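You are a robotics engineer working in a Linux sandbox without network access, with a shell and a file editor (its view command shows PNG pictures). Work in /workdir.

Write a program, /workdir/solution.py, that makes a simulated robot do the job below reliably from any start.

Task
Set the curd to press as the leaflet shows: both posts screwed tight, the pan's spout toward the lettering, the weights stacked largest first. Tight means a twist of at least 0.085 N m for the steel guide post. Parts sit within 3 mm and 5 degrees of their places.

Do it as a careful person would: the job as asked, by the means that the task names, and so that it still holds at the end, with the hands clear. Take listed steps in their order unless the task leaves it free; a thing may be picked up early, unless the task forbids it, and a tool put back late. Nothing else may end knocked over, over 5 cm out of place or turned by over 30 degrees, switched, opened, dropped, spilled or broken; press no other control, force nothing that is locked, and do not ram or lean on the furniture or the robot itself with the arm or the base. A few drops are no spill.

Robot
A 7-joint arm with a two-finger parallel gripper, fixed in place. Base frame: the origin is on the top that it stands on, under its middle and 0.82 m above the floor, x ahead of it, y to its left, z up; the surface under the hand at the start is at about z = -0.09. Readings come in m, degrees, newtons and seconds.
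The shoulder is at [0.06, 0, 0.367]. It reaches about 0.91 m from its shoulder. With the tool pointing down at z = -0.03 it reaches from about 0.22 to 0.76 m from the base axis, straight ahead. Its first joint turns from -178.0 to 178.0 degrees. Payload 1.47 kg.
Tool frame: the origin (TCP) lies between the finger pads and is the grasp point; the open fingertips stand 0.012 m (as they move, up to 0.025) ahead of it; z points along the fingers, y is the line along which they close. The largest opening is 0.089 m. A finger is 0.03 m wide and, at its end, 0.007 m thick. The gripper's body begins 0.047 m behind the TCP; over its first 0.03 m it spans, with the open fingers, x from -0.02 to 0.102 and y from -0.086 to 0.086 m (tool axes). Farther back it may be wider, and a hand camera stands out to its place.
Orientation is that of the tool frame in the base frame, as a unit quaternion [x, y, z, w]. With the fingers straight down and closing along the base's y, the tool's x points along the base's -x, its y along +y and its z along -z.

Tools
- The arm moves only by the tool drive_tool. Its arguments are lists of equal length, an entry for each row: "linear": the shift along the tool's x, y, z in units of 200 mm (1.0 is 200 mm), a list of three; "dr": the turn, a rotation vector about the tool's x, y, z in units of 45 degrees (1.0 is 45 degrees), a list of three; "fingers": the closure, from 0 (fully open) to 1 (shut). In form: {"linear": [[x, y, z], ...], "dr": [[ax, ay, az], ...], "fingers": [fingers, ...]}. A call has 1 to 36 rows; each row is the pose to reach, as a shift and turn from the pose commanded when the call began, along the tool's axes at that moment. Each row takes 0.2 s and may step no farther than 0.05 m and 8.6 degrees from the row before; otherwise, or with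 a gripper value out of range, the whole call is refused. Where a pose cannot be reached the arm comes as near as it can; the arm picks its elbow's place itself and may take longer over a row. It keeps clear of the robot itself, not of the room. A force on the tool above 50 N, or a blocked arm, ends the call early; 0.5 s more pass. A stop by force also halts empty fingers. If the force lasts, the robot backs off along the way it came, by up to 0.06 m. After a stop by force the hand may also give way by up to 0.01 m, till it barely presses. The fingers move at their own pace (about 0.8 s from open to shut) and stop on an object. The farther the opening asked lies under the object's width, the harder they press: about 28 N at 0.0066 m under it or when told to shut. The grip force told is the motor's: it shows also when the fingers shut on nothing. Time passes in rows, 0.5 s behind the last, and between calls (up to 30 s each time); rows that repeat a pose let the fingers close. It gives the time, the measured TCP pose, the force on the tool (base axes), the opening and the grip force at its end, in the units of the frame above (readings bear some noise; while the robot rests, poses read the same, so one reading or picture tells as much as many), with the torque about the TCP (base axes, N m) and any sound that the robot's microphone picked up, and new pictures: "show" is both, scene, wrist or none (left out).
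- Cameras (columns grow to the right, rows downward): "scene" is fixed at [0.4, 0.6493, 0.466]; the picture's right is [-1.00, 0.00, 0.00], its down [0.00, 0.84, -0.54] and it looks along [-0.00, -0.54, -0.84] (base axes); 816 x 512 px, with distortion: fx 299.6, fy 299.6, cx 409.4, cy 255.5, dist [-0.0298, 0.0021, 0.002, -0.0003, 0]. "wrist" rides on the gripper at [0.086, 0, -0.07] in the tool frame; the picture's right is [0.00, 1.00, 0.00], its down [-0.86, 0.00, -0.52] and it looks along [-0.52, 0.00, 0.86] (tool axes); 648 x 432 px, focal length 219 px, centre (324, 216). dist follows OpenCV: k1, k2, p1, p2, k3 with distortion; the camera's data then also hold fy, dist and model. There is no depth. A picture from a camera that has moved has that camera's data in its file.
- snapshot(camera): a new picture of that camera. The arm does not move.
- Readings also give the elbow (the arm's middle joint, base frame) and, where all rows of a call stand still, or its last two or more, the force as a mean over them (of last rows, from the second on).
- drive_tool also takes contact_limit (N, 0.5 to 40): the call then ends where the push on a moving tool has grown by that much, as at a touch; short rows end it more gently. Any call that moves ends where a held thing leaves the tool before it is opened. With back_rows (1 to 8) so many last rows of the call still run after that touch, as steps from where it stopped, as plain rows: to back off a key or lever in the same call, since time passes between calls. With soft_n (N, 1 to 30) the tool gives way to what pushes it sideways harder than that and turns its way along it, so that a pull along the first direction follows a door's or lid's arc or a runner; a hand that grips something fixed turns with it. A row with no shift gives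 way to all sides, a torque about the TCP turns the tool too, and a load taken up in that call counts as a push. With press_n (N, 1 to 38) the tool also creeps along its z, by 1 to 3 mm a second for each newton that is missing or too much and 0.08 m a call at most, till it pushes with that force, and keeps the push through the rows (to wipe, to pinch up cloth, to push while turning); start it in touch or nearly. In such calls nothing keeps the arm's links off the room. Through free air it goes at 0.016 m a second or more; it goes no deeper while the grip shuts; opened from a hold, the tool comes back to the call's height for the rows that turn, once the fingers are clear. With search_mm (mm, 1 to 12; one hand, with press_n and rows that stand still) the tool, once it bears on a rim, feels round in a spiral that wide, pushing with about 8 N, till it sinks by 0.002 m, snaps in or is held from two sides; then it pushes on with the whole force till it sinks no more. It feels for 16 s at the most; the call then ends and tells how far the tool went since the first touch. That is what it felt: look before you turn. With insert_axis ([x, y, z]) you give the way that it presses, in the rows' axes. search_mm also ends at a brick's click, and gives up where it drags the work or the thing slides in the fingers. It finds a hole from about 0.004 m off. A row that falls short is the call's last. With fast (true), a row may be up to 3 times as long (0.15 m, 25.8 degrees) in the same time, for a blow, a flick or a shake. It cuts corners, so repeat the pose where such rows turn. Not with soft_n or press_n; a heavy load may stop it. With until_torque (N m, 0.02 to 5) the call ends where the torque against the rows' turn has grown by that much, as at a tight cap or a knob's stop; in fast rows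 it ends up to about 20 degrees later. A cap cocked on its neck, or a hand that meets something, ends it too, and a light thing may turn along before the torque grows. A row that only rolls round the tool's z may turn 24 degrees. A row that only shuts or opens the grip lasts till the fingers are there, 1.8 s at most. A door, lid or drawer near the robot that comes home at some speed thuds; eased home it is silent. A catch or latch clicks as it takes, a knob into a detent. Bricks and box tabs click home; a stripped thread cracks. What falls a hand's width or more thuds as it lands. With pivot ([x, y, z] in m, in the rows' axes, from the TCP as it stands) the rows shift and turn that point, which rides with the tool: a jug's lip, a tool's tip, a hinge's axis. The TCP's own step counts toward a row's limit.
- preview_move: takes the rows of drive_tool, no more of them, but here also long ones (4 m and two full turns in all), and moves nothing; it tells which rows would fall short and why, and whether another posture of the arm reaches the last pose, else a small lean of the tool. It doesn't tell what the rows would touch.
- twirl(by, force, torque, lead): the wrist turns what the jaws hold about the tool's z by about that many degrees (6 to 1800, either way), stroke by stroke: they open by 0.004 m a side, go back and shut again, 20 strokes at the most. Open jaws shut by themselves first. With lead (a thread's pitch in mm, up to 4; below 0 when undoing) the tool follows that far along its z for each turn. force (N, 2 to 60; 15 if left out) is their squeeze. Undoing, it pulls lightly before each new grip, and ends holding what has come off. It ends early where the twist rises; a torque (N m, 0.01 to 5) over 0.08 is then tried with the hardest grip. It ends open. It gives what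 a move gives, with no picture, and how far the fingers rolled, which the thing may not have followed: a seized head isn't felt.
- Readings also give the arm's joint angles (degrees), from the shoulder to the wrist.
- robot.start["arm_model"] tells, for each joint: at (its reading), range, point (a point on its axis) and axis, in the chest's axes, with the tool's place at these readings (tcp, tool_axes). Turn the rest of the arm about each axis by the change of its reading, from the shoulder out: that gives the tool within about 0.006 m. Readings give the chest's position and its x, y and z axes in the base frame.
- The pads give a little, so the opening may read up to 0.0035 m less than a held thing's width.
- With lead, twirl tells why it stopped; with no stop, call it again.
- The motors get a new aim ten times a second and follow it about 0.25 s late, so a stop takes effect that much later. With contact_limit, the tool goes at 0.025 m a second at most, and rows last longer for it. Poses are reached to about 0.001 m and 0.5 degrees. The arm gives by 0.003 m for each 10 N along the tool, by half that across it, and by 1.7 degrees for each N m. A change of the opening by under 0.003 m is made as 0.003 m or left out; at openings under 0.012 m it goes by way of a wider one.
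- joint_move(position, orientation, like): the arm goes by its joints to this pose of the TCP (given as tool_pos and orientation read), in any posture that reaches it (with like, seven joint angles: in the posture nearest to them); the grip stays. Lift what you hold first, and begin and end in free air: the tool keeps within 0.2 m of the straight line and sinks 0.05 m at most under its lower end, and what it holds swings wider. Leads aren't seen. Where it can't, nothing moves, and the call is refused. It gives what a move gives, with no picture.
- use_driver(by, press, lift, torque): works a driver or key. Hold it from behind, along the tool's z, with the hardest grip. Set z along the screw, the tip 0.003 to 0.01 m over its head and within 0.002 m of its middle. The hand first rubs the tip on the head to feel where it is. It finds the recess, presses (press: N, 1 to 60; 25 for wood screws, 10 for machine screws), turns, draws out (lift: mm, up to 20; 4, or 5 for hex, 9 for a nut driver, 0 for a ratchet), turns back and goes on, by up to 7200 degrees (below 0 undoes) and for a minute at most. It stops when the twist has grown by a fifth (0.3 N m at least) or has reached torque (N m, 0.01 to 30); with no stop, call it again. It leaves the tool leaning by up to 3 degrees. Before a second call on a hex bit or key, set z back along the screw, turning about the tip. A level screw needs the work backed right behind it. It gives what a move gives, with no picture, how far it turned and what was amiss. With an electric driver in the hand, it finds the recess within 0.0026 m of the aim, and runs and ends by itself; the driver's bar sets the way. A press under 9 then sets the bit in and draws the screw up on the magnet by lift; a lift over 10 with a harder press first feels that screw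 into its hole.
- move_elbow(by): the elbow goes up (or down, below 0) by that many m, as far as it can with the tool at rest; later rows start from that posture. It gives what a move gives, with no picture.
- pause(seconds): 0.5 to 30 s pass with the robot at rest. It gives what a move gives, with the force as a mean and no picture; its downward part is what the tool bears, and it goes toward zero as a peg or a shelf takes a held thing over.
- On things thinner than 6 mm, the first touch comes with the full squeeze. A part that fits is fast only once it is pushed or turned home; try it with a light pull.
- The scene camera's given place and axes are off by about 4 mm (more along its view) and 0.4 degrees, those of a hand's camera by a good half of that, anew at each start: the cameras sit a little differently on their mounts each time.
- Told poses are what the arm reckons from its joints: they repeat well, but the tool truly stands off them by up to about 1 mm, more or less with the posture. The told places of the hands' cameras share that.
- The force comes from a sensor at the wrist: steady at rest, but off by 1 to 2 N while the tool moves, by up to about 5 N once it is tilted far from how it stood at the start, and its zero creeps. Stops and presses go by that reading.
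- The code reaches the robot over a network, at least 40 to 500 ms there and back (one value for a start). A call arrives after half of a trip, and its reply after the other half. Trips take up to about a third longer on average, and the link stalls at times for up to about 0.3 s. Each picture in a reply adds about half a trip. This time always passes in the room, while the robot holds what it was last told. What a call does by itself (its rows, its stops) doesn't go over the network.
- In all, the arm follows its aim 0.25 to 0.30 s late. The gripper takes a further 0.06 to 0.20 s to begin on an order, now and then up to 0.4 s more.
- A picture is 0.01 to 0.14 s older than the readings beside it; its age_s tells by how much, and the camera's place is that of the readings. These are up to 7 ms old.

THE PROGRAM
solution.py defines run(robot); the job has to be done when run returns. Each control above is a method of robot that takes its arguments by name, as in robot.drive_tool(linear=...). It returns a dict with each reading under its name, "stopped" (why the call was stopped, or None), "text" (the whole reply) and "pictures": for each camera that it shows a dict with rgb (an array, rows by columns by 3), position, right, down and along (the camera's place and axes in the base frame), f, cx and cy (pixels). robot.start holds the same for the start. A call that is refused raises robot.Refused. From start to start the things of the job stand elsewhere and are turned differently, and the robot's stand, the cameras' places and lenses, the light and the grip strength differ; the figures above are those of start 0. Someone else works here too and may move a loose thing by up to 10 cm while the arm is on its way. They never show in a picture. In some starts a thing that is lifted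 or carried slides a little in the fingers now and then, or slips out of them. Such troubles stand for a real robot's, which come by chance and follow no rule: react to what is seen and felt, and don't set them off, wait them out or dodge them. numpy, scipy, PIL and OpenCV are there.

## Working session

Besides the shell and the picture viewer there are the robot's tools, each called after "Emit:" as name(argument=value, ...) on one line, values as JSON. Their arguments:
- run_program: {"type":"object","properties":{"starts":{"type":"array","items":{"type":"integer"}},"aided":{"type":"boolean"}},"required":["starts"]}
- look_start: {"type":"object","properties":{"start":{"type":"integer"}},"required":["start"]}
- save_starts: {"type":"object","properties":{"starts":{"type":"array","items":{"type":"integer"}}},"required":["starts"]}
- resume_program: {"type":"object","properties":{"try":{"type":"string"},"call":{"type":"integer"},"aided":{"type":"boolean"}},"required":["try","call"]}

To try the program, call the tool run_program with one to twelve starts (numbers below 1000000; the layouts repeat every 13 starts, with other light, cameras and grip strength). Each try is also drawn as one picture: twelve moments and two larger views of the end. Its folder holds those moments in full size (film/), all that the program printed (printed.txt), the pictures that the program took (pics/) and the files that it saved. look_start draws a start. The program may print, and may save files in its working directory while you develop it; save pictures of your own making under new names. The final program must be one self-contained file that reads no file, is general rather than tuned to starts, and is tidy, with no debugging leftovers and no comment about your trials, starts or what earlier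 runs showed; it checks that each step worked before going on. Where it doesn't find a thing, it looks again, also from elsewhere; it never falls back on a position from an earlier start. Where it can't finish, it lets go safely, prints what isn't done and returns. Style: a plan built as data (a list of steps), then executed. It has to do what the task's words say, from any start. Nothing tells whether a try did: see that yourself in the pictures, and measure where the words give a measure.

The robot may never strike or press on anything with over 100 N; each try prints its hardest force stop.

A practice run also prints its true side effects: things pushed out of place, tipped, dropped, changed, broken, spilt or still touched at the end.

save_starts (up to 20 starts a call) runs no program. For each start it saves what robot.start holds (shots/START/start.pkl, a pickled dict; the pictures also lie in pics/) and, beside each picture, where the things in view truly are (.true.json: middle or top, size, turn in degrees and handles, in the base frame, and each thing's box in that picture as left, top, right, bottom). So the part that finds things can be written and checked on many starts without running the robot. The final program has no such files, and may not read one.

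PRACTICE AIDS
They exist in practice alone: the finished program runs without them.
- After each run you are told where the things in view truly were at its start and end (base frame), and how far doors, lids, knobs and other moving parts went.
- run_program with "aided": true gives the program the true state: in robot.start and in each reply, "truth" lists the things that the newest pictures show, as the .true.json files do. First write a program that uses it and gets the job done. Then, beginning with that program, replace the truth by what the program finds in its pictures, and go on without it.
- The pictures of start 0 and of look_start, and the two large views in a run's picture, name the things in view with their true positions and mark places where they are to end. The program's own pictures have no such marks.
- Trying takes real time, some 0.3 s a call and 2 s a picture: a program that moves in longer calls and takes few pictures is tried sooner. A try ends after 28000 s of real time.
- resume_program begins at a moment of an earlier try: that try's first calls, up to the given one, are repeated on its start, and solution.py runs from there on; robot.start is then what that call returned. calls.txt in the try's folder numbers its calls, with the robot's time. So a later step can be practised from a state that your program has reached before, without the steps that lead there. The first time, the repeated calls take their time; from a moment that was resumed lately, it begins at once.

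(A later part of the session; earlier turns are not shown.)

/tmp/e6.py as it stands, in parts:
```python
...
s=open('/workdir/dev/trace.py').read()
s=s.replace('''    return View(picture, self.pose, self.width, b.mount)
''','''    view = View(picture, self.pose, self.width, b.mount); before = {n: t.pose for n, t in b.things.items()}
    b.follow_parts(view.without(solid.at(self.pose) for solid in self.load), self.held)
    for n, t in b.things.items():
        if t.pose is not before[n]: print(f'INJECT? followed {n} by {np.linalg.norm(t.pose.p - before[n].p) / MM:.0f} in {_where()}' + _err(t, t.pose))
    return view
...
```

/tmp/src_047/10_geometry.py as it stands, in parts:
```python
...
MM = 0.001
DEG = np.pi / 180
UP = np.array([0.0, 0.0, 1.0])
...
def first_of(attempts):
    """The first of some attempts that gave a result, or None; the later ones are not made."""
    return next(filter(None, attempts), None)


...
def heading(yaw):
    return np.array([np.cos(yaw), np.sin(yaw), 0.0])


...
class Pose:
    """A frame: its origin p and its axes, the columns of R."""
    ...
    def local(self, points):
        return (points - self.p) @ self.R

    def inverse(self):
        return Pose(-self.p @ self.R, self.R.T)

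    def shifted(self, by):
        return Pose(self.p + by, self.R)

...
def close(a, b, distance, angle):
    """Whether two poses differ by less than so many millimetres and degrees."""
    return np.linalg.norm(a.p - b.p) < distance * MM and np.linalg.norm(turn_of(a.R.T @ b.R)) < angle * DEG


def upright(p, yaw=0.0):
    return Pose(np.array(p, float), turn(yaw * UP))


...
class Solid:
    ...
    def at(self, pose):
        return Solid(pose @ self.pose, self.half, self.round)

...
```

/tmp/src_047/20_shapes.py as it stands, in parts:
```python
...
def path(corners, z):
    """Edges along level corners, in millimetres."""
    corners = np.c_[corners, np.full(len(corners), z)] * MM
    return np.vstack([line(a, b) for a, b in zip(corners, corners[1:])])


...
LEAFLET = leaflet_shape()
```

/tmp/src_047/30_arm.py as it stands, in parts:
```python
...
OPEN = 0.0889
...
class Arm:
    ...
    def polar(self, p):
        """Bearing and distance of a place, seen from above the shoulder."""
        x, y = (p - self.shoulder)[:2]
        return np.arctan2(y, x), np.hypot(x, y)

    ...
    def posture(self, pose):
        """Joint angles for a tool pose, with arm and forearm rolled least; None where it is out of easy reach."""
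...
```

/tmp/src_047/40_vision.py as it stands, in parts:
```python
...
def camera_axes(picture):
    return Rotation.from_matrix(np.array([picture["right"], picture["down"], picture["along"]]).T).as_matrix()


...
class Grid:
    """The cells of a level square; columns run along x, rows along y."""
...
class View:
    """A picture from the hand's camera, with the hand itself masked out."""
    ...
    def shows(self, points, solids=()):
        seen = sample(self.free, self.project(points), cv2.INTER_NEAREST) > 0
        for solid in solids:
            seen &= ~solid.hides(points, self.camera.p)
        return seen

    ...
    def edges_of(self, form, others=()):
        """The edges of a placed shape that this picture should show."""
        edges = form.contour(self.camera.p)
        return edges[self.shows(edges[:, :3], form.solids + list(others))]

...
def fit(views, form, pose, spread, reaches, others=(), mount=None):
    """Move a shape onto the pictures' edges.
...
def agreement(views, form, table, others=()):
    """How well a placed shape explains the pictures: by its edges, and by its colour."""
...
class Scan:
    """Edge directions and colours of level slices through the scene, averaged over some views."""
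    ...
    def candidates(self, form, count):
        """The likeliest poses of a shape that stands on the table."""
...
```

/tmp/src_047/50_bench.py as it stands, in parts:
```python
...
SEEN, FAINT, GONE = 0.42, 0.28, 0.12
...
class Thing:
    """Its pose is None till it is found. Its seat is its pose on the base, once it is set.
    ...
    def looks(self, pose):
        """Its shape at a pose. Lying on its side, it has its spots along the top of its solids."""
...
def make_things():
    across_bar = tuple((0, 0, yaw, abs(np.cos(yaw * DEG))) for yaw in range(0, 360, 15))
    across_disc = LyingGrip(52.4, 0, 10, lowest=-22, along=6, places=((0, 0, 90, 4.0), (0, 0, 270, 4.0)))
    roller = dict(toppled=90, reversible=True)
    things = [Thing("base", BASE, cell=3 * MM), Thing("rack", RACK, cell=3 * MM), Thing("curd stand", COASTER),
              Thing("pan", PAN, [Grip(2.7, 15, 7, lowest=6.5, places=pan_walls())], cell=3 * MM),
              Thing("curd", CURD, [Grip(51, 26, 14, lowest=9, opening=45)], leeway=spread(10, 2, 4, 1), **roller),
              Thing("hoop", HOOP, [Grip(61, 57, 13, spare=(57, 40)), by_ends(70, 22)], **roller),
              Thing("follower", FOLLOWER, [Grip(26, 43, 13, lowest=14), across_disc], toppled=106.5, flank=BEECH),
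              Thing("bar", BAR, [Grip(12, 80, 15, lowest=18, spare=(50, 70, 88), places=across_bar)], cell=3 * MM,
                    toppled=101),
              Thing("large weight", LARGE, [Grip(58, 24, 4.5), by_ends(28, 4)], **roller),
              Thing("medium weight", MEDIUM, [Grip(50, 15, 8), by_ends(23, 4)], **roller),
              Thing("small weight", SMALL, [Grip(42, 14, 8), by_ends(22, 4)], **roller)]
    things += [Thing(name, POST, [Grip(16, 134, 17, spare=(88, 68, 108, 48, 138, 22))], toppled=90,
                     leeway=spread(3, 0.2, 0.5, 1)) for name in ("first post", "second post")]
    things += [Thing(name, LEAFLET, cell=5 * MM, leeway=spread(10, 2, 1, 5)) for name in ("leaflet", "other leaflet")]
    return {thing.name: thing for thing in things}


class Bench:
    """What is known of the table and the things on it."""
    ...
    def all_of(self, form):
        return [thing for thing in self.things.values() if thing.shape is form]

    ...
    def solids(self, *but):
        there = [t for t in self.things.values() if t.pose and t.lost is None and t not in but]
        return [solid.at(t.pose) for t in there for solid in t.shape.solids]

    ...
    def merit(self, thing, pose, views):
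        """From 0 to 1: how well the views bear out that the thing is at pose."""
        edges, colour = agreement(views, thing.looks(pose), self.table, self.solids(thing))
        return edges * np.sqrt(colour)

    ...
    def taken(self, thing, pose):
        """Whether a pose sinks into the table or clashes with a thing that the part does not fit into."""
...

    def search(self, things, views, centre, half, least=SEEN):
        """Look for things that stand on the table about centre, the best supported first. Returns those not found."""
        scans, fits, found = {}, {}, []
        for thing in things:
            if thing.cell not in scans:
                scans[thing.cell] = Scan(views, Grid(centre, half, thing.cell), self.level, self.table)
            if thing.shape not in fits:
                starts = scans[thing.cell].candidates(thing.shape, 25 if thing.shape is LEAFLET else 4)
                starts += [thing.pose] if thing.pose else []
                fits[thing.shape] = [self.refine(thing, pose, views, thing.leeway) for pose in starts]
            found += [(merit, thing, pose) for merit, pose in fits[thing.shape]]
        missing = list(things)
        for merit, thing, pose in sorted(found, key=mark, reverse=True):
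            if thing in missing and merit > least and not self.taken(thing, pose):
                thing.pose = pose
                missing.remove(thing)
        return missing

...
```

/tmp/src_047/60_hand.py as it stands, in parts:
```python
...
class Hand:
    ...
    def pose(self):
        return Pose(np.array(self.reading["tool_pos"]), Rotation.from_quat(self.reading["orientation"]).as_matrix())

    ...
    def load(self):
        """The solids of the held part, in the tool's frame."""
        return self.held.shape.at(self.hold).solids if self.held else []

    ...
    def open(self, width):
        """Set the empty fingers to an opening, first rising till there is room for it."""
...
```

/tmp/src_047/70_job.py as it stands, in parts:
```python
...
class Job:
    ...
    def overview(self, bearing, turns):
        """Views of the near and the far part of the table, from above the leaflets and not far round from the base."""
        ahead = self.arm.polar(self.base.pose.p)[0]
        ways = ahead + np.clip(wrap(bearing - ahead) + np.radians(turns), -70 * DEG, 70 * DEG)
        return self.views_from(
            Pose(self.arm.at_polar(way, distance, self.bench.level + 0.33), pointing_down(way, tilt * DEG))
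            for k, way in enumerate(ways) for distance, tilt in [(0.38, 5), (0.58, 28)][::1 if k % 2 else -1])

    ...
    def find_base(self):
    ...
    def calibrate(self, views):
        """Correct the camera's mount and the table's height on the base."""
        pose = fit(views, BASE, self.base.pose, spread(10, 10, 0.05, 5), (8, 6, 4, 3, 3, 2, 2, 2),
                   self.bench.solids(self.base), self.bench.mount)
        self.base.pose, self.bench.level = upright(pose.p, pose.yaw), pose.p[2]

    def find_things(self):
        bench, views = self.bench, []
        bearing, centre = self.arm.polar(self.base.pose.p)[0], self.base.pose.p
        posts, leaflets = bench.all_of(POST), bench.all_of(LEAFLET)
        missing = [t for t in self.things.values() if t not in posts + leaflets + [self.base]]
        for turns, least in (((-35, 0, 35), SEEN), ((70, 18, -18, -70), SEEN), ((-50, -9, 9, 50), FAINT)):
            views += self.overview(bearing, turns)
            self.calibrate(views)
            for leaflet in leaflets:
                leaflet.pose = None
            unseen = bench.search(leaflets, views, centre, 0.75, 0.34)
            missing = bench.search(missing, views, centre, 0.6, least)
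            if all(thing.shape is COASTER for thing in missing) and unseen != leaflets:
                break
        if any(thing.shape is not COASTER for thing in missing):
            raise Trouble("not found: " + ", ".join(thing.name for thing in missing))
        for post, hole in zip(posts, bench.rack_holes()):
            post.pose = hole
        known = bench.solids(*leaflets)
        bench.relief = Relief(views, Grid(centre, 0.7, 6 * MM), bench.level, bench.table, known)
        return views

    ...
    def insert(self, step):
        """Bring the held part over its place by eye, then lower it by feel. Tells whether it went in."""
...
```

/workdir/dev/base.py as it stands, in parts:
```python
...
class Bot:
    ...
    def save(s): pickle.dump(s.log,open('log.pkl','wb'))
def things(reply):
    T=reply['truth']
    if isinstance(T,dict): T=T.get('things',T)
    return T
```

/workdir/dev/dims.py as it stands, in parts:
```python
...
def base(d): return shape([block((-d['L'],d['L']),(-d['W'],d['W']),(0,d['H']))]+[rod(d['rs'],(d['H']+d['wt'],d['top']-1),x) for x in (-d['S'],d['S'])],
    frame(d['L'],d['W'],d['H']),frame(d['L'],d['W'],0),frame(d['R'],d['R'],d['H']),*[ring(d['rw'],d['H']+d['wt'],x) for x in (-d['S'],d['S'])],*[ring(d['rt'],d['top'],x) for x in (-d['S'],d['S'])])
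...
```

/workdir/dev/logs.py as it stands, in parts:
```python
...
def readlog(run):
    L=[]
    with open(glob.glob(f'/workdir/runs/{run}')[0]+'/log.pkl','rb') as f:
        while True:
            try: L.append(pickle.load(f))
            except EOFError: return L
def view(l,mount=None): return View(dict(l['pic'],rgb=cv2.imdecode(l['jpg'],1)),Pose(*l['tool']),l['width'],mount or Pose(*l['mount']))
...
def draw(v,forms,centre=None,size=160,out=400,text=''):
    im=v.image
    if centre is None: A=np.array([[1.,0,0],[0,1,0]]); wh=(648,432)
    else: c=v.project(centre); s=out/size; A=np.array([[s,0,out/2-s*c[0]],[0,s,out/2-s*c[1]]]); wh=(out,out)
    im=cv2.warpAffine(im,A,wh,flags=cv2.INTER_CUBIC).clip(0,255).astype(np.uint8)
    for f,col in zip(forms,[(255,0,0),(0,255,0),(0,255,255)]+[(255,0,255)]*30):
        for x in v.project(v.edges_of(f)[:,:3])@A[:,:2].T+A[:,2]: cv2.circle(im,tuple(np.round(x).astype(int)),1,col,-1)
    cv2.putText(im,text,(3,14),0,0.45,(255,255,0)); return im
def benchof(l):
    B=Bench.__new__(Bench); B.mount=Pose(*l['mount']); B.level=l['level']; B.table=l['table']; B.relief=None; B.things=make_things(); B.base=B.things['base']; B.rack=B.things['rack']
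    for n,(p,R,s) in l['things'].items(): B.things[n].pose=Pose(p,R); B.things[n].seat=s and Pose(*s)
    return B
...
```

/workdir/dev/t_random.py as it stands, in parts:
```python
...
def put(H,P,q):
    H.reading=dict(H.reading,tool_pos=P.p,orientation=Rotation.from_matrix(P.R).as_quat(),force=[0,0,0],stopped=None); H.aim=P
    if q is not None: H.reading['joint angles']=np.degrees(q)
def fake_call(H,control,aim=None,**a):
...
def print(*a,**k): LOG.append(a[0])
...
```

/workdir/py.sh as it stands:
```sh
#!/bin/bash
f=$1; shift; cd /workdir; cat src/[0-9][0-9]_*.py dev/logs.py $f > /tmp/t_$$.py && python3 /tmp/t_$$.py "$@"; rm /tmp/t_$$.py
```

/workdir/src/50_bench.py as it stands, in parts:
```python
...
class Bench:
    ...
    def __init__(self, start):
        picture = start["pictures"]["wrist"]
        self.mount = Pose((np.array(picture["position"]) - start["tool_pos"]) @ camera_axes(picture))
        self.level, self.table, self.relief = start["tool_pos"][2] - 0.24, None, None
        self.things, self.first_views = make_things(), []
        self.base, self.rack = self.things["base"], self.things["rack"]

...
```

```bash
cd /workdir; sed -n '/^def leaflet_shape/,/^LEAFLET/p' src/20_shapes.py; grep -n "WOOD" src/*.py | head; cat > dev/replay.py <<'E'
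# replay the survey of a clean run from its saved pictures
import json
def pics_of(run):
    d=glob.glob(f'/workdir/runs/{run}')[0]; out=[]
    for f in sorted(glob.glob(d+'/pics/*_wrist.png')):
        j=json.load(open(f[:-3]+'json')); j['rgb']=cv2.imread(f)[...,::-1]; j['n']=int(f[-13:-10]); out.append(j)
    return out
def replay(run,start):
    class R: pass
    R.start=pickle.load(open(f'/workdir/shots/{start}/start.pkl','rb')); J=Job(R); H=J.hand; P=pics_of(run)
    rel=H.pose.inverse()@Pose(np.array(P[0]['position']),camera_axes(P[0])); queue=P[1:]
    def put(T):
        q=J.arm.posture(T); H.reading=dict(H.reading,tool_pos=T.p,orientation=Rotation.from_matrix(T.R).as_quat()); H.aim=T
        if q is not None: H.reading['joint angles']=np.degrees(q)
    def look():
        j=queue.pop(0); T=Pose(np.array(j['position']),camera_axes(j))@rel.inverse(); put(T)
        return View(j,T,OPEN,J.bench.mount)
    H.look=look; H.travel=put; H.unroll=lambda:0; H.rise=lambda by,**k:put(H.pose.shifted(by*UP))
    return J,queue
E
cat > /tmp/r209.py <<'E'
exec(open('/workdir/dev/replay.py').read())
J,Q=replay('048_start209',209); B=J.bench
J.find_base(); print(B.base.pose.p,B.table,np.exp(B.table[2]),len(Q))
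_r=Bench.refine
def refine(s,thing,pose,views,*a):
    m,p=_r(s,thing,pose,views,*a)
    if thing.shape is LEAFLET and m>0.15: print('   leaflet',round(m,2),p.p,round(p.yaw/DEG),np.array(agreement(views,thing.looks(p),s.table,s.solids(thing))))
    return m,p
Bench.refine=refine
_s=Bench.search
def search(s,things,views,*a):
    r=_s(s,things,views,*a); print('search',len(views),'missing',[t.name for t in r]); return r
Bench.search=search
V=J.find_things()
for t in B.things.values(): print(t.name,t.pose and (t.pose.p,round(t.pose.yaw/DEG)))
from PIL import Image
ims=[draw(v,[t.form for t in B.all_of(LEAFLET) if t.pose]) for v in (V[0],V[3],V[10],V[-1])]
Image.fromarray(np.vstack([np.hstack(ims[:2]),np.hstack(ims[2:])])).save('/tmp/a.png')
E
./py.sh /tmp/r209.py
```

```text
def leaflet_shape():
    face = Solid(Pose(np.array([0, -21.5, 132]) * MM, turn([-29 * DEG, 0, 0])), np.array([210, 1.5, 152]) * MM)
    corners = face.pose.place(np.array([(1, -1, 1), (-1, -1, 1), (-1, -1, -1), (1, -1, -1), (1, -1, 1)]) * face.half)
    props = [block((-200, 200), (y, 96), (0, 1.6 * (y + 96))) for y in (-60, -20, 20)]
    spots = [patch(PAPER, (-202, 202), [0.554 * z - 99], z) for z in range(10, 260, 30)]
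    spots += [patch(WOOD, (-222, 222), [0.554 * z - 99], z) for z in range(0, 70, 10)]
    spots += [patch(PAPER, (-120, -40, 40, 120), [0.554 * z - 99], z) for z in (10, 130, 250)]
    return shape([face] + props, [line(a, b, 6 * MM) for a, b in zip(corners, corners[1:])],
                 spots + [patch(WOOD, range(-200, 201, 50), [-110], 0)], 360)


STUDS = (-85, 85)
RACK_HOLES = (-30, 30)
BASE = shape([block((-110, 110), (-65, 65), (0, 24.4))] + [rod(3.9, (27, 38), x) for x in STUDS],
             [frame(109.8, 64.9, 24.4), frame(109.8, 64.9, 0), frame(49, 49, 24.4)]
             + [ring(11, 27, x) for x in STUDS] + [ring(3, 39, x) for x in STUDS],
             [patch(SLATE, (-100, -62, 62, 100), (-54, -27, 27, 54), 24.4)], 180)
POST = shape([rod(8, (0, 157))], [ring(5.6, 160), ring(8, 0)], [band(STEEL, 2.5, 160)])
RACK = shape([block((-55, 55), (-32, 32), (0, 36))], [frame(55, 32, 35.7), frame(55, 32, 0)],
             [patch(PINE, (-45, -15, 15, 45), (-22, 22), 36)], 180)
PAN = pan_shape()
CURD = shape([rod(25.6, (8, 36)), rod(22.5, (0, 40))], [ring(23.7, 40), ring(25.3, 1.7)], [band(CREAM, 16, 40)])
HOOP = shape([rod(30.5, (0, 70))], [ring(30.5, 70), ring(28, 70), ring(30.5, 0.5)], [band(CREAM, 29.2, 70)])
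FOLLOWER = shape([rod(26.2, (0.6, 11.6)), rod(13, (11.6, 55.6))],
                 [ring(26.1, 11.4), ring(26.2, 0.9), ring(12.6, 55.4), ring(12.9, 12.9)], [band(WOOD, 8, 56)])
BAR = shape([block((-106, 106), (-22, 22), (0, 15.8)), rod(6, (15.8, 98))],
            [frame(105.8, 21.8, 15.8), frame(105.8, 21.8, 0.4), ring(3.6, 100)] + [ring(8.8, 15.8, x) for x in STUDS],
            [patch(WALNUT, (-101, -65, -35, 35, 65, 101), (-14, 14), 15.8)], 180)
LARGE, MEDIUM, SMALL = weight_shape(29, 28), weight_shape(25, 23), weight_shape(21, 22)
COASTER = shape([rod(44, (0, 6))], [ring(44, 6)], [band(CREAM, 32, 6)])
LEAFLET = leaflet_shape()
src/20_shapes.py:6:PALE_WOOD = (0.165, -0.33, 5.2)
src/20_shapes.py:7:OVERLIT_WOOD = (0.165, -0.33, 5.6)
src/20_shapes.py:8:WOOD = (0.0, 0.0, 0.0)
src/20_shapes.py:138:    spots += [patch(WOOD, (-222, 222), [0.554 * z - 99], z) for z in range(0, 70, 10)]
src/20_shapes.py:141:                 spots + [patch(WOOD, range(-200, 201, 50), [-110], 0)], 360)
src/20_shapes.py:157:                 [ring(26.1, 11.4), ring(26.2, 0.9), ring(12.6, 55.4), ring(12.9, 12.9)], [band(WOOD, 8, 56)])
src/40_vision.py:249:    guesses = [PALE_WOOD]
src/40_vision.py:254:    return [np.median(group, axis=0) for group in groups if len(group)] + [np.array(OVERLIT_WOOD)]
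[ 0.52  0.18 -0.09] [ 0.17 -0.33  5.6 ] 270.42640742615254 14
   leaflet 0.63 [ 0.37  0.03 -0.09] 137 [0.72 0.76]
   leaflet 0.34 [ 0.48 -0.08 -0.09] 136 [0.45 0.6 ]
   leaflet 0.4 [ 0.45 -0.04 -0.09] 137 [0.51 0.62]
   leaflet 0.36 [ 0.3   0.09 -0.09] 137 [0.45 0.64]
   leaflet 0.43 [ 0.54 -0.14 -0.09] 135 [0.55 0.6 ]
   leaflet 0.17 [ 0.56 -0.18 -0.09] 127 [0.22 0.61]
   leaflet 0.18 [ 0.58 -0.2  -0.09] 127 [0.23 0.62]
   leaflet 0.21 [ 0.79  0.26 -0.09] 132 [0.25 0.7 ]
   leaflet 0.35 [ 0.73  0.31 -0.09] 135 [0.43 0.65]
   leaflet 0.36 [ 0.72  0.32 -0.09] 135 [0.44 0.66]
   leaflet 0.17 [ 0.64  0.33 -0.09] -45 [0.23 0.58]
   leaflet 0.37 [ 0.66 -0.25 -0.09] 135 [0.48 0.59]
   leaflet 0.19 [ 0.5   0.17 -0.09] -45 [0.27 0.5 ]
   leaflet 0.26 [ 0.83  0.21 -0.09] 132 [0.31 0.7 ]
   leaflet 0.16 [ 0.62 -0.15 -0.09] 142 [0.21 0.54]
   leaflet 0.19 [ 0.48  0.19 -0.09] -45 [0.28 0.46]
search 6 missing []
search 6 missing []
base (array([ 0.52,  0.18, -0.09]), 136)
rack (array([ 0.32,  0.4 , -0.09]), 125)
curd stand (array([ 0.49,  0.4 , -0.09]), 0)
pan (array([ 0.76,  0.24, -0.09]), 148)
curd (array([ 0.48,  0.48, -0.09]), 0)
hoop (array([ 0.7 ,  0.38, -0.09]), 0)
follower (array([ 0.71,  0.1 , -0.09]), 0)
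bar (array([ 0.72, -0.06, -0.09]), 128)
large weight (array([ 0.21,  0.26, -0.09]), 0)
medium weight (array([ 0.43,  0.57, -0.09]), 0)
small weight (array([ 0.63,  0.27, -0.09]), 0)
first post (array([ 0.34,  0.38, -0.08]), 0)
second post (array([ 0.31,  0.43, -0.08]), 0)
leaflet (array([ 0.37,  0.03, -0.09]), 137)
other leaflet (array([ 0.66, -0.25, -0.09]), 135)Traceback (most recent call last):
  File "/tmp/t_18508.py", line 1953, in <module>
    ims=[draw(v,[t.form for t in B.all_of(LEAFLET) if t.pose]) for v in (V[0],V[3],V[10],V[-1])]
                                                                                   ~^^^^
IndexError: list index out of range
```

```bash
cd /workdir; cat > /tmp/r209.py <<'E'
exec(open('/workdir/dev/replay.py').read())
for force in (0,1):
    J,Q=replay('048_start209',209); B=J.bench
    _sb=B.spot_base
    def sb(views,wood,centre):
        r=_sb(views,wood,centre); print('  colour',wood,round(r[0],3),r[1] and r[1].p); 
        return (r[0]+force*(wood[2]<5.59)*0.3,*r[1:])
    B.spot_base=sb
    J.find_base(); print(B.base.pose.p,B.table,len(Q))
    _s=B.search
    def search(things,views,*a):
        r=_s(things,views,*a); print('search',len(views),'missing',[t.name for t in r],[(t.pose.p,round(t.pose.yaw/DEG),round(B.merit(t,t.pose,views),2)) for t in things if t.shape is LEAFLET and t.pose])
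        return r+[B.things['hoop']]*(len(views)==6 and things[0].shape is not LEAFLET)
    B.search=search
    V=J.find_things()
from PIL import Image
ims=[draw(v,[t.form for t in B.all_of(LEAFLET) if t.pose]) for v in (V[0],V[3],V[10],V[-1])]
Image.fromarray(np.vstack([np.hstack(ims[:2]),np.hstack(ims[2:])])).save('/tmp/a.png')
E
./py.sh /tmp/r209.py; ls runs/*/log.pkl | wc -l; nproc; free -g | head -2
```

```text
  colour [ 0.18 -0.28  5.16] 0.405 [ 0.51  0.18 -0.09]
  colour [ 0.   -0.23  5.55] 0.369 [ 0.51  0.18 -0.09]
  colour [ 0.29 -0.22  5.11] 0.115 [ 0.55  0.13 -0.27]
  colour [ 0.2  -0.36  4.83] 0.268 [ 0.51  0.18 -0.09]
  colour [ 0.17 -0.33  5.6 ] 0.508 [ 0.52  0.18 -0.09]
[ 0.52  0.18 -0.09] [ 0.17 -0.33  5.6 ] 14
search 6 missing [] [(array([ 0.37,  0.03, -0.09]), 137, np.float64(0.63)), (array([ 0.66, -0.25, -0.09]), 135, np.float64(0.42))]
search 6 missing [] []
search 14 missing ['other leaflet'] [(array([ 0.37,  0.03, -0.09]), 137, np.float64(0.64))]
search 14 missing [] []
  colour [ 0.18 -0.28  5.16] 0.405 [ 0.51  0.18 -0.09]
  colour [ 0.   -0.23  5.55] 0.369 [ 0.51  0.18 -0.09]
  colour [ 0.29 -0.22  5.11] 0.115 [ 0.55  0.13 -0.27]
  colour [ 0.2  -0.36  4.83] 0.268 [ 0.51  0.18 -0.09]
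  colour [ 0.17 -0.33  5.6 ] 0.508 [ 0.52  0.18 -0.09]
[ 0.51  0.18 -0.09] [ 0.18 -0.28  5.16] 14
search 6 missing ['other leaflet'] [(array([ 0.37,  0.03, -0.09]), 137, np.float64(0.5))]
search 6 missing ['rack', 'pan', 'follower'] []
search 14 missing ['other leaflet'] [(array([ 0.37,  0.03, -0.09]), 136, np.float64(0.52))]
search 14 missing ['rack', 'follower'] []
185
2
               total        used        free      shared  buff/cache   available
Mem:               3           0           3           0           0           3Traceback (most recent call last):
  File "/tmp/t_18530.py", line 1951, in <module>
    V=J.find_things()
  File "/tmp/t_18530.py", line 1440, in find_things
    views += self.overview(bearing, turns)
             ~~~~~~~~~~~~~^^^^^^^^^^^^^^^^
  File "/tmp/t_18530.py", line 1400, in overview
    return self.views_from(
           ~~~~~~~~~~~~~~~^
        Pose(self.arm.at_polar(way, distance, self.bench.level + 0.33), pointing_down(way, tilt * DEG))
        ^^^^^^^^^^^^^^^^^^^^^^^^^^^^^^^^^^^^^^^^^^^^^^^^^^^^^^^^^^^^^^^^^^^^^^^^^^^^^^^^^^^^^^^^^^^^^^^
        for k, way in enumerate(ways) for distance, tilt in [(0.38, 5), (0.58, 28)][::1 if k % 2 else -1])
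        ^^^^^^^^^^^^^^^^^^^^^^^^^^^^^^^^^^^^^^^^^^^^^^^^^^^^^^^^^^^^^^^^^^^^^^^^^^^^^^^^^^^^^^^^^^^^^^^^^^
  File "/tmp/t_18530.py", line 1391, in views_from
    views.append(self.hand.look())
                 ~~~~~~~~~~~~~~^^
  File "<string>", line 16, in look
IndexError: pop from empty list
```

```bash
cd /workdir; cat > /tmp/leaf.py <<'E'
import os,re as _re
T={}; est={}
for f in sorted(glob.glob('/workdir/runs/*/log.pkl')):
    run=f.split('/')[-2]; s=int(_re.search(r'start(\d+)',run)[1])
    try: L=readlog(run)
    except Exception: continue
    for l in L:
        for t in l.get('truth') or []:
            if t['name']=='leaflet': T.setdefault(s%13,{})[tuple(np.round(t['centre'][:2],2))]=(t['centre'],t['yaw'],t['size'])
    k=[j for j,m in enumerate(L) if 'reach_for' in m.get('where','')]
    if k and 'things' in L[k[0]] and int(run[:3])>=20: est[run]=(s%13,{n:v for n,v in L[k[0]]['things'].items() if 'leaflet' in n})
pickle.dump(T,open('/workdir/dev/leaflets.pkl','wb'))
for k in range(13):
    print('layout',k,[(v[0][:2],v[1]) for v in T.get(k,{}).values()])
    errs=[]
    for run,(lay,e) in est.items():
        if lay!=k: continue
        row=[]
        for c,yaw,_ in T[k].values():
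            d=min([np.linalg.norm(p[:2]-c[:2]) for p,R,_ in e.values()] or [9]); row.append(int(d*100) if d<0.3 else '-')
        ph=sum(min(np.linalg.norm(p[:2]-c[:2]) for c,_,_ in T[k].values())>0.3 for p,R,_ in e.values())
        errs.append('/'.join(map(str,row))+'P'*ph)
    print('    ',' '.join(errs))
E
./py.sh /tmp/leaf.py
```

```text
Traceback (most recent call last):
  File "/tmp/t_18557.py", line 1944, in <module>
    for t in l.get('truth') or []:
             ^^^^^
AttributeError: 'list' object has no attribute 'get'
```

```bash
cd /workdir; sed -i 's/    for l in L:$/    L=[l for l in L if isinstance(l,dict)]\n    for l in L:/' /tmp/leaf.py; ./py.sh /tmp/leaf.py
```

```text
layout 0 [([0.338, 0.162], 133.0), ([0.671, -0.248], 135.0)]
     0/0 0/0 0/0 0/0 0/0 0/0 0/1 0/0 0/0 0/0
layout 1 [([0.371, 0.031], 137.0), ([0.742, -0.389], 135.0)]
     0/- 0/- 0/0 0/0 0/- 0/0 0/0
layout 2 [([0.342, 0.06], 135.0), ([0.707, -0.354], 135.0)]
     0/0 0/0 0/0 0/0 0/0 0/0 0/0 0/0 0/0 0/0
layout 3 [([0.318, -0.197], 92.0), ([0.3, -0.75], 90.0), ([0.312, -0.196], 91.0)]
     0/0/0 0/0/0 0/0/0 0/-/0 0/0/0 0/0/0
layout 4 [([0.398, 0.051], 127.0), ([0.671, -0.319], 135.0)]
     0/0 0/0 0/0 0/0 0/0
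layout 5 [([0.351, 0.09], 135.0), ([0.671, -0.319], 135.0)]
     0/0 0/0 0/0 0/0 0/0 0/0 0/0
layout 6 [([0.621, 0.128], -45.0), ([0.248, 0.531], -45.0)]
     0/0 0/0 0/0 0/0 0/0 0/0 0/0 0/0
layout 7 [([0.326, 0.182], 134.0), ([0.671, -0.248], 135.0), ([0.324, 0.181], 133.0)]
     0/0/0 0/1/0 0/1/0 0/0/0 0/0/0 0/1/0 0/0/0 0/0/0 0/0/0
layout 8 [([0.25, -0.6], 90.0), ([0.279, -0.016], 91.0)]
     0/0 0/0 0/0 0/0 0/0 0/0 0/0
layout 9 [([0.299, 0.21], 135.0), ([0.636, -0.283], 135.0)]
     0/0 0/0 0/0 0/0 0/0 0/0
layout 10 [([0.298, 0.112], 134.0), ([0.671, -0.319], 135.0)]
     0/0 0/0 0/0 0/0 0/0 0/0 0/0 0/0 0/0
layout 11 [([0.295, 0.097], 137.0), ([0.671, -0.319], 135.0)]
     0/0 0/0 0/0 0/0 0/0 0/0 0/0 0/0 0/0
layout 12 [([0.641, 0.102], -45.0), ([0.248, 0.531], -45.0), ([0.64, 0.106], -44.0)]
     0/0/0 0/0/0 0/0/0 0/0/0 0/0/0 0/0/0 0/0/0 0/0/0
```

```bash
cd /workdir; cat > /tmp/r209.py <<'E'
exec(open('/workdir/dev/replay.py').read())
J,Q=replay('048_start209',209); B=J.bench
J.find_base(); b=J.arm.polar(B.base.pose.p)[0]
V=J.overview(b,(-35,0,35)); J.calibrate(V); V+=J.overview(b,(70,18,-18,-70))
t=B.things['other leaflet']; TR=upright(np.array([0.742,-0.389,B.level]),135*DEG)
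for W in (V[:6],V):
    m,p=B.refine(t,TR,W,t.leeway); print('truth',m,p.p,p.yaw/DEG,agreement(W,t.looks(p),B.table,B.solids(t)))
    S=Scan(W,Grid(B.base.pose.p,0.75,t.cell),B.level,B.table); C=S.candidates(LEAFLET,80)
    print([(i,tuple(np.round(c.p[:2],2).tolist()),round(c.yaw/DEG)) for i,c in enumerate(C) if np.linalg.norm(c.p-TR.p)<0.2])
from PIL import Image
ims=[cv2.resize(draw(v,[LEAFLET.at(p)]),(486,324)) for v in (V[0],V[3],V[10],V[11],V[12],V[13])]
Image.fromarray(np.vstack([np.hstack(ims[:3]),np.hstack(ims[3:])])).save('/tmp/a.png')
E
./py.sh /tmp/r209.py
```

```text
truth 0.6076617841044211 [ 0.74 -0.39 -0.09] 135.20515477275273 (np.float64(0.7561471812613432), np.float64(0.6458195292007148))
[(19, (0.63, -0.27), 127), (20, (0.65, -0.25), 134), (37, (0.69, -0.33), 134), (49, (0.74, -0.39), 134), (79, (0.76, -0.23), 112)]
truth 0.6321997496391536 [ 0.74 -0.39 -0.09] 134.60556952008218 (np.float64(0.773946458753175), np.float64(0.6672472678242084))
[(42, (0.74, -0.39), 134), (45, (0.66, -0.3), 129), (49, (0.69, -0.34), 134), (55, (0.67, -0.22), 124)]
```

View /tmp/a.png

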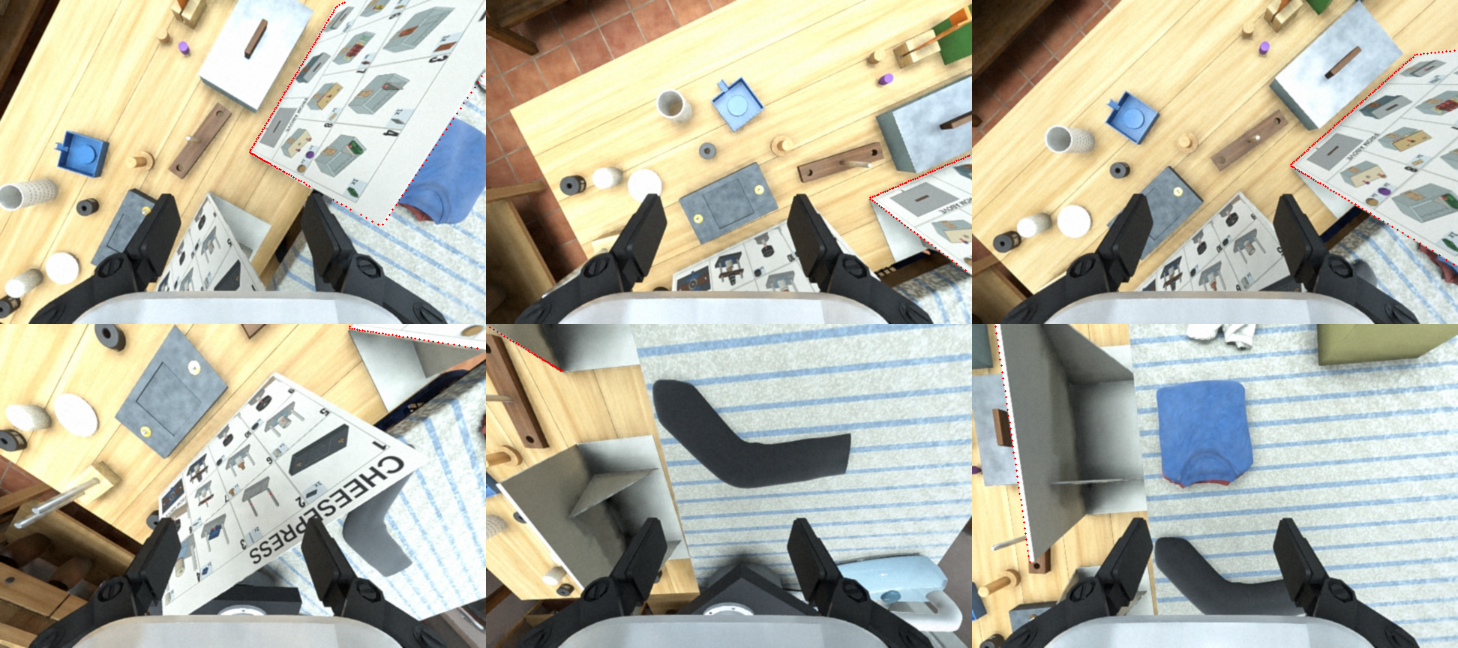

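```bash
cd /workdir; cat > /tmp/rank.py <<'E'
import re as _re
from multiprocessing import Pool
T=pickle.load(open('/workdir/dev/leaflets.pkl','rb'))
def one(run):
    s=int(_re.search(r'start(\d+)',run)[1]); L=readlog(run); ks=[j for j,m in enumerate(L) if 'reach_for' in m['where']]
    if not ks: return run+' -'
    k=ks[0]; B=benchof(L[k]); V=[view(m,B.mount) for m in L[:k] if 'study' not in m['where'] and 'close' not in m['where'] and 'find_base' not in m['where']][:6]
    if len(V)<6: return run+' few'
    for t in B.things.values():
        if t is not B.base: t.pose=None
    t0=time.time(); C=Scan(V,Grid(B.base.pose.p,0.75,5*MM),B.level,B.table).candidates(LEAFLET,200); t1=time.time()
    tr=sorted((upright(np.r_[c[:2],B.level],y*DEG) for c,y,_ in T[s%13].values()),key=lambda p:np.linalg.norm(p.p-B.base.pose.p)); tr=[tr[0],tr[-1]]
    rank=lambda C,p:next((i for i,c in enumerate(C) if close(c,p,25,6)),None)
    a=[rank(C,p) for p in tr]; B.things['leaflet'].pose=tr[0]; o=B.things['other leaflet']
    F=[c for c in C if not B.taken(o,c)]; t2=time.time(); m=B.refine(o,tr[1],V,o.leeway)[0]; t3=time.time()
    return f'{s%13:2d} {run} ranks {a} filtered {rank(F,tr[1])} of {len(F)} merit {m:.2f} times {t1-t0:.1f} {t2-t1:.1f} {t3-t2:.2f}'
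runs=[f.split('/')[-2] for f in sorted(glob.glob('/workdir/runs/0[234]*/log.pkl')) if int(f.split('/')[-2][:3]) in (23,27,32,43,44,45,46)]
with Pool(2) as p: R=p.map(one,runs)
R.sort(); print('\n'.join(r[:3]+r[12:].replace('filtered','f').replace('ranks','').split('times')[0] for r in R if not _re.search(r'ranks \[\d, \d\]',r))); print(len(R),R[-1])
E
export OMP_NUM_THREADS=1; time ./py.sh /tmp/rank.py
```

```text
 1 131  [0, None] f None of 141 merit 0.65 
 1 157  [0, 11] f 2 of 136 merit 0.61 
 1 170  [0, 20] f 6 of 134 merit 0.66 
 1 183  [0, 18] f 4 of 126 merit 0.67 
 1 196  [0, 19] f 6 of 144 merit 0.65 
 2 912  [0, 24] f 4 of 116 merit 0.66 
 2 184  [0, 10] f 1 of 132 merit 0.69 
 3 1043  [0, 22] f 4 of 124 merit 0.71 
 3 1004  [0, 41] f 16 of 132 merit 0.59 
 3 172  [0, 22] f 3 of 119 merit 0.69 
 3 185  [0, 18] f 2 of 131 merit 0.69 
 6 162  [0, 11] f 2 of 137 merit 0.71 
 6 175  [0, 11] f 2 of 141 merit 0.74 
 6 188  [0, 12] f 3 of 141 merit 0.73 
 8 73  [0, 15] f 0 of 119 merit 0.72 
 8 177  [0, 14] f 0 of 125 merit 0.77 
 9 139  [0, 11] f 3 of 145 merit 0.74 
 9 165  [0, 12] f 3 of 149 merit 0.79 
 9 191  [0, 11] f 3 of 147 merit 0.78 
032 -
0434 -
10 140  [0, 15] f 1 of 134 merit 0.70 
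10 166  [0, 16] f 2 of 140 merit 0.70 
10 140  [0, 21] f 4 of 131 merit 0.71 
77 12 046_start194 ranks [0, 3] filtered 0 of 144 merit 0.74 times 1.2 0.2 0.04
real	0m58.644s
user	1m50.079s
sys	0m2.909s
```

```bash
cd /workdir; python3 - <<'E'
import sys; sys.path.insert(0,'/workdir/dev'); from ed import sub
sub('50_bench.py','''candidates(thing.shape, 25 if thing.shape is LEAFLET else 4)
                starts += [thing.pose] if thing.pose else []''','''candidates(thing.shape, 4) + ([thing.pose] if thing.pose else [])''')
sub('50_bench.py','''    def search(self, things, views, centre, half, least=SEEN):''','''    def spot_leaflets(self, views):
        """Look for the leaflets. As one may be seen only in part, the best fits are also slid along their length."""
        leaflets, slides = self.all_of(LEAFLET), [Pose(x * heading(0)) for x in np.arange(-200, 201, 20) * MM]
        starts = Scan(views, Grid(self.base.pose.p, 0.75, 5 * MM), self.level, self.table).candidates(LEAFLET, 60)

        def ranked(thing, poses):
            fits = [self.refine(thing, pose, views, thing.leeway) for pose in poses if not self.taken(thing, pose)]
            return sorted(fits, key=mark, reverse=True)

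        for leaflet in leaflets:
            leaflet.pose = None
        for leaflet in leaflets:
            slid = [pose @ slide for _, pose in ranked(leaflet, starts)[:2] for slide in slides]
            leaflet.pose = first_of(pose for merit, pose in ranked(leaflet, slid) if merit > SEEN)

    def search(self, things, views, centre, half, least=SEEN):''')
sub('50_bench.py','Thing(name, LEAFLET, cell=5 * MM, leeway','Thing(name, LEAFLET, leeway')
sub('70_job.py','''            for leaflet in leaflets:
                leaflet.pose = None
            unseen = bench.search(leaflets, views, centre, 0.75, 0.34)
''','''            bench.spot_leaflets(views)
''')
sub('70_job.py','and unseen != leaflets:','and leaflets[0].pose:')
E
grep -n -A4 "^def first_of\|^def heading" src/10_geometry.py
cat > /tmp/rank2.py <<'E'
import re as _re
from multiprocessing import Pool
exec(open('/workdir/dev/replay.py').read())
T=pickle.load(open('/workdir/dev/leaflets.pkl','rb'))
def judge(B,V,s,run):
    for t in B.things.values():
        if t is not B.base: t.pose=None
    tr=sorted((upright(np.r_[c[:2],B.level],y*DEG) for c,y,_ in T[s%13].values()),key=lambda p:np.linalg.norm(p.p-B.base.pose.p)); tr=[tr[0],tr[-1]]
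    seen=[]; _r=B.refine
    def refine(*a): r=_r(*a); seen.append(r); return r
    B.refine=refine; t0=time.time(); B.spot_leaflets(V); dt=time.time()-t0; del B.refine
    P=[t for t in B.all_of(LEAFLET) if t.pose]
    err=[min([np.linalg.norm(t.pose.p-p.p) for t in P] or [9])*1000 for p in tr]
    ph=max([m for m,p in seen if min(np.linalg.norm(p.p-q.p) for q in tr)>0.3 and min(abs(q.local(p.p)[1]) for q in tr)>0.1] or [0])
    return s%13,run,err,[B.merit(t,t.pose,V) for t in P],ph,dt
def one(run):
    s=int(_re.search(r'start(\d+)',run)[1]); L=readlog(run); ks=[j for j,m in enumerate(L) if 'reach_for' in m['where']]
    if not ks: return None
    k=ks[0]; B=benchof(L[k]); V=[view(m,B.mount) for m in L[:k] if 'study' not in m['where'] and 'close' not in m['where'] and 'find_base' not in m['where']][:6]
    return judge(B,V,s,run) if len(V)==6 else None
J,Q=replay('048_start209',209); B=J.bench; J.find_base(); b=J.arm.polar(B.base.pose.p)[0]
V=J.overview(b,(-35,0,35)); J.calibrate(V); V+=J.overview(b,(70,18,-18,-70))
for W in (V[:6],V): print(judge(B,W,209,'209'))
runs=[f.split('/')[-2] for f in sorted(glob.glob('/workdir/runs/0[234]*/log.pkl')) if int(f.split('/')[-2][:3]) in (23,27,32,43,44,45,46)]
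with Pool(2) as p: R=[r for r in p.map(one,runs) if r]
for r in sorted(R):
    if max(r[2])>12 or min(r[3])<0.55 or r[4]>0.36: print(r[0],r[1],np.array(r[2]),np.array(r[3]),round(r[4],2))
print(len(R),'time',np.percentile([r[5] for r in R],[50,100]),'merit',np.percentile([min(r[3]) for r in R],[0,10,50]),'phantom',np.percentile([r[4] for r in R],[50,90,100]))
E
export OMP_NUM_THREADS=1; time timeout 570 ./py.sh /tmp/rank2.py
```

```text
45:def first_of(attempts):
46-    """The first of some attempts that gave a result, or None; the later ones are not made."""
47-    return next(filter(None, attempts), None)
48-
49-
--
68:def heading(yaw):
69-    return np.array([np.cos(yaw), np.sin(yaw), 0.0])
70-
71-
72-@dataclass
(1, '209', [np.float64(1.225982479612126), np.float64(8.5909643030923)], [np.float64(0.7248999511077856), np.float64(0.5784295039582518)], np.float64(0.29252297414358536), 18.536492347717285)
(1, '209', [np.float64(2.2062767510980534), np.float64(2.764345371859131)], [np.float64(0.7339598336788228), np.float64(0.6175412861289545)], np.float64(0.18555914218616357), 39.82461643218994)
real	9m30.010s
user	0m0.005s
sys	0m0.004s
```

```bash
cd /workdir; pkill -f /tmp/t_ ; python3 - <<'E'
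import sys; sys.path.insert(0,'/workdir/dev'); from ed import sub
sub('50_bench.py','''            fits = [self.refine(thing, pose, views, thing.leeway) for pose in poses if not self.taken(thing, pose)]
            return sorted(fits, key=mark, reverse=True)
''','''            fits = [fit(views, LEAFLET, pose, thing.leeway, (8, 6, 4, 3, 2), self.solids()) for pose in poses]
            free = [pose for pose in fits if not self.taken(thing, pose)]
            return sorted(((self.merit(thing, pose, views), pose) for pose in free), key=mark, reverse=True)
''')
E
sed -i 's/seen=\[\]; _r=B.refine/seen=[]; _r=B.merit/; s/def refine(\*a): r=_r(\*a); seen.append(r); return r/def refine(*a): r=_r(*a); seen.append((r,a[1])); return r/; s/B.refine=refine/B.merit=refine/; s/del B.refine/del B.merit/' /tmp/rank2.py
export OMP_NUM_THREADS=1 OPENBLAS_NUM_THREADS=1; time timeout 570 ./py.sh /tmp/rank2.py
```

```text
(1, '209', [np.float64(1.247720101814095), np.float64(8.631389811980808)], [np.float64(0.7259090447770254), np.float64(0.5790847578916754)], np.float64(0.29057209967825476), 7.19779109954834)
(1, '209', [np.float64(2.007323900001261), np.float64(2.708574831736379)], [np.float64(0.736263091945037), np.float64(0.6236453596620839)], np.float64(0.19452252207421286), 15.513314485549927)
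1 045_start183 [2.34 5.28] [0.78 0.64] 0.4
1 046_start196 [3.14 3.88] [0.76 0.64] 0.37
2 023_start54 [1.92 3.12] [0.7  0.69] 0.42
2 032_start158 [ 2.34 11.47] [0.77 0.61] 0.45
2 043_start1055 [1.84 2.41] [0.73 0.68] 0.44
2 043_start158 [2.81 2.75] [0.75 0.75] 0.47
2 043_start912 [3.45 3.52] [0.67 0.66] 0.52
2 044_start171 [3.38 2.47] [0.69 0.67] 0.45
3 043_start1043 [2.67 3.42] [0.78 0.7 ] 0.5
3 044_start1004 [  3.06 526.23] [0.63 0.63] 0.63
3 046_start185 [1.7  3.05] [0.7  0.67] 0.49
4 046_start186 [2.03 3.45] [0.73 0.65] 0.45
5 032_start161 [1.72 3.34] [0.73 0.74] 0.42
5 043_start1032 [3.11 1.62] [0.67 0.58] 0.42
8 023_start73 [4.24 9.84] [0.74 0.54] 0.42
8 046_start190 [2.66 2.68] [0.74 0.71] 0.43
9 027_start139 [4.19 4.15] [0.75 0.64] 0.43
9 032_start165 [7.46 2.75] [0.69 0.5 ] 0.3
9 046_start191 [3.06 2.74] [0.76 0.78] 0.45
10 044_start140 [2.19 6.65] [0.69 0.53] 0.38
11 027_start141 [2.14 4.05] [0.75 0.74] 0.45
11 032_start167 [1.93 1.57] [0.75 0.74] 0.44
12 023_start64 [5.36 7.04] [0.53 0.58] 0.23
12 032_start168 [7.52 2.39] [0.73 0.53] 0.26
12 043_start935 [2.96 6.69] [0.55 0.68] 0.23
75 time [7.4  8.23] merit [0.5  0.58 0.69] phantom [0.25 0.45 0.63]
real	5m12.649s
user	9m39.059s
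sys	0m3.699s
```

```bash
cd /workdir; sed -n '/def spot_leaflets/,/return missing/p' src/50_bench.py; cat > /tmp/ph.py <<'E'
import re as _re
from PIL import Image
T=pickle.load(open('/workdir/dev/leaflets.pkl','rb')); ims=[]
for run in ['044_start1004','043_start912','043_start1043','027_start141']:
    s=int(_re.search(r'start(\d+)',run)[1]); L=readlog(run); k=[j for j,m in enumerate(L) if 'reach_for' in m['where']][0]
    B=benchof(L[k]); V=[view(m,B.mount) for m in L[:k] if 'study' not in m['where'] and 'close' not in m['where'] and 'find_base' not in m['where']][:6]
    for t in B.things.values():
        if t is not B.base: t.pose=None
    tr=sorted((upright(np.r_[c[:2],B.level],y*DEG) for c,y,_ in T[s%13].values()),key=lambda p:np.linalg.norm(p.p-B.base.pose.p)); tr=[tr[0],tr[-1]]
    seen=[]; _r=B.merit
    def merit(*a): r=_r(*a); seen.append((r,a[1])); return r
    B.merit=merit; B.spot_leaflets(V); del B.merit
    m,p=max([(m,p) for m,p in seen if min(np.linalg.norm(p.p-q.p) for q in tr)>0.3 and min(abs(q.local(p.p)[1]) for q in tr)>0.1],key=mark)
    B.things['other leaflet'].pose=None
    def parts(p):
        f=LEAFLET.at(p); E=f.edges; vis=np.any([v.shows(E[:,:3],f.solids) for v in V],axis=0); top=E[:,2]>B.level+0.25; low=E[:,2]<B.level+0.01
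        return 'seen top %.2f low %.2f side %.2f'%(vis[top].mean(),vis[low].mean(),vis[~top&~low].mean()), np.array(agreement(V,f,B.table))
    print(run,'phantom',round(m,2),p.p,round(p.yaw/DEG),parts(p),'\n    true',tr[1].p,parts(tr[1]))
    v=max(V,key=lambda v:len(v.edges_of(LEAFLET.at(p)))); ims.append(cv2.resize(draw(v,[LEAFLET.at(p),LEAFLET.at(tr[1])]),(486,324)))
Image.fromarray(np.vstack([np.hstack(ims[:2]),np.hstack(ims[2:])])).save('/tmp/a.png')
E
export OMP_NUM_THREADS=1; ./py.sh /tmp/ph.py
```

```text
    def spot_leaflets(self, views):
        """Look for the leaflets. As one may be seen only in part, the best fits are also slid along their length."""
        leaflets, slides = self.all_of(LEAFLET), [Pose(x * heading(0)) for x in np.arange(-200, 201, 20) * MM]
        starts = Scan(views, Grid(self.base.pose.p, 0.75, 5 * MM), self.level, self.table).candidates(LEAFLET, 60)

        def ranked(thing, poses):
            fits = [fit(views, LEAFLET, pose, thing.leeway, (8, 6, 4, 3, 2), self.solids()) for pose in poses]
            free = [pose for pose in fits if not self.taken(thing, pose)]
            return sorted(((self.merit(thing, pose, views), pose) for pose in free), key=mark, reverse=True)

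        for leaflet in leaflets:
            leaflet.pose = None
        for leaflet in leaflets:
            slid = [pose @ slide for _, pose in ranked(leaflet, starts)[:2] for slide in slides]
            leaflet.pose = first_of(pose for merit, pose in ranked(leaflet, slid) if merit > SEEN)

    def search(self, things, views, centre, half, least=SEEN):
        """Look for things that stand on the table about centre, the best supported first. Returns those not found."""
        scans, fits, found = {}, {}, []
        for thing in things:
            if thing.cell not in scans:
                scans[thing.cell] = Scan(views, Grid(centre, half, thing.cell), self.level, self.table)
            if thing.shape not in fits:
                starts = scans[thing.cell].candidates(thing.shape, 4) + ([thing.pose] if thing.pose else [])
                fits[thing.shape] = [self.refine(thing, pose, views, thing.leeway) for pose in starts]
            found += [(merit, thing, pose) for merit, pose in fits[thing.shape]]
        missing = list(things)
        for merit, thing, pose in sorted(found, key=mark, reverse=True):
            if thing in missing and merit > least and not self.taken(thing, pose):
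                thing.pose = pose
                missing.remove(thing)
        return missing
044_start1004 phantom 0.63 [ 0.77 -0.52 -0.09] 90 ('seen top 0.25 low 0.80 side 0.50', array([0.77, 0.67])) 
    true [ 0.3  -0.75 -0.09] ('seen top 0.47 low 1.00 side 0.47', array([0.54, 0.76]))
043_start912 phantom 0.52 [ 0.59  0.54 -0.09] 135 ('seen top 0.95 low 0.03 side 0.10', array([0.84, 0.37])) 
    true [ 0.71 -0.35 -0.09] ('seen top 0.13 low 1.00 side 0.76', array([0.63, 0.62]))
043_start1043 phantom 0.5 [ 0.77 -0.54 -0.09] 90 ('seen top 0.18 low 0.74 side 0.50', array([0.77, 0.42])) 
    true [ 0.3  -0.75 -0.09] ('seen top 0.46 low 0.99 side 0.45', array([0.55, 0.69]))
027_start141 phantom 0.45 [ 0.82  0.34 -0.09] 135 ('seen top 0.47 low 0.04 side 0.36', array([0.81, 0.31])) 
    true [ 0.67 -0.32 -0.09] ('seen top 0.16 low 1.00 side 0.78', array([0.69, 0.77]))
```

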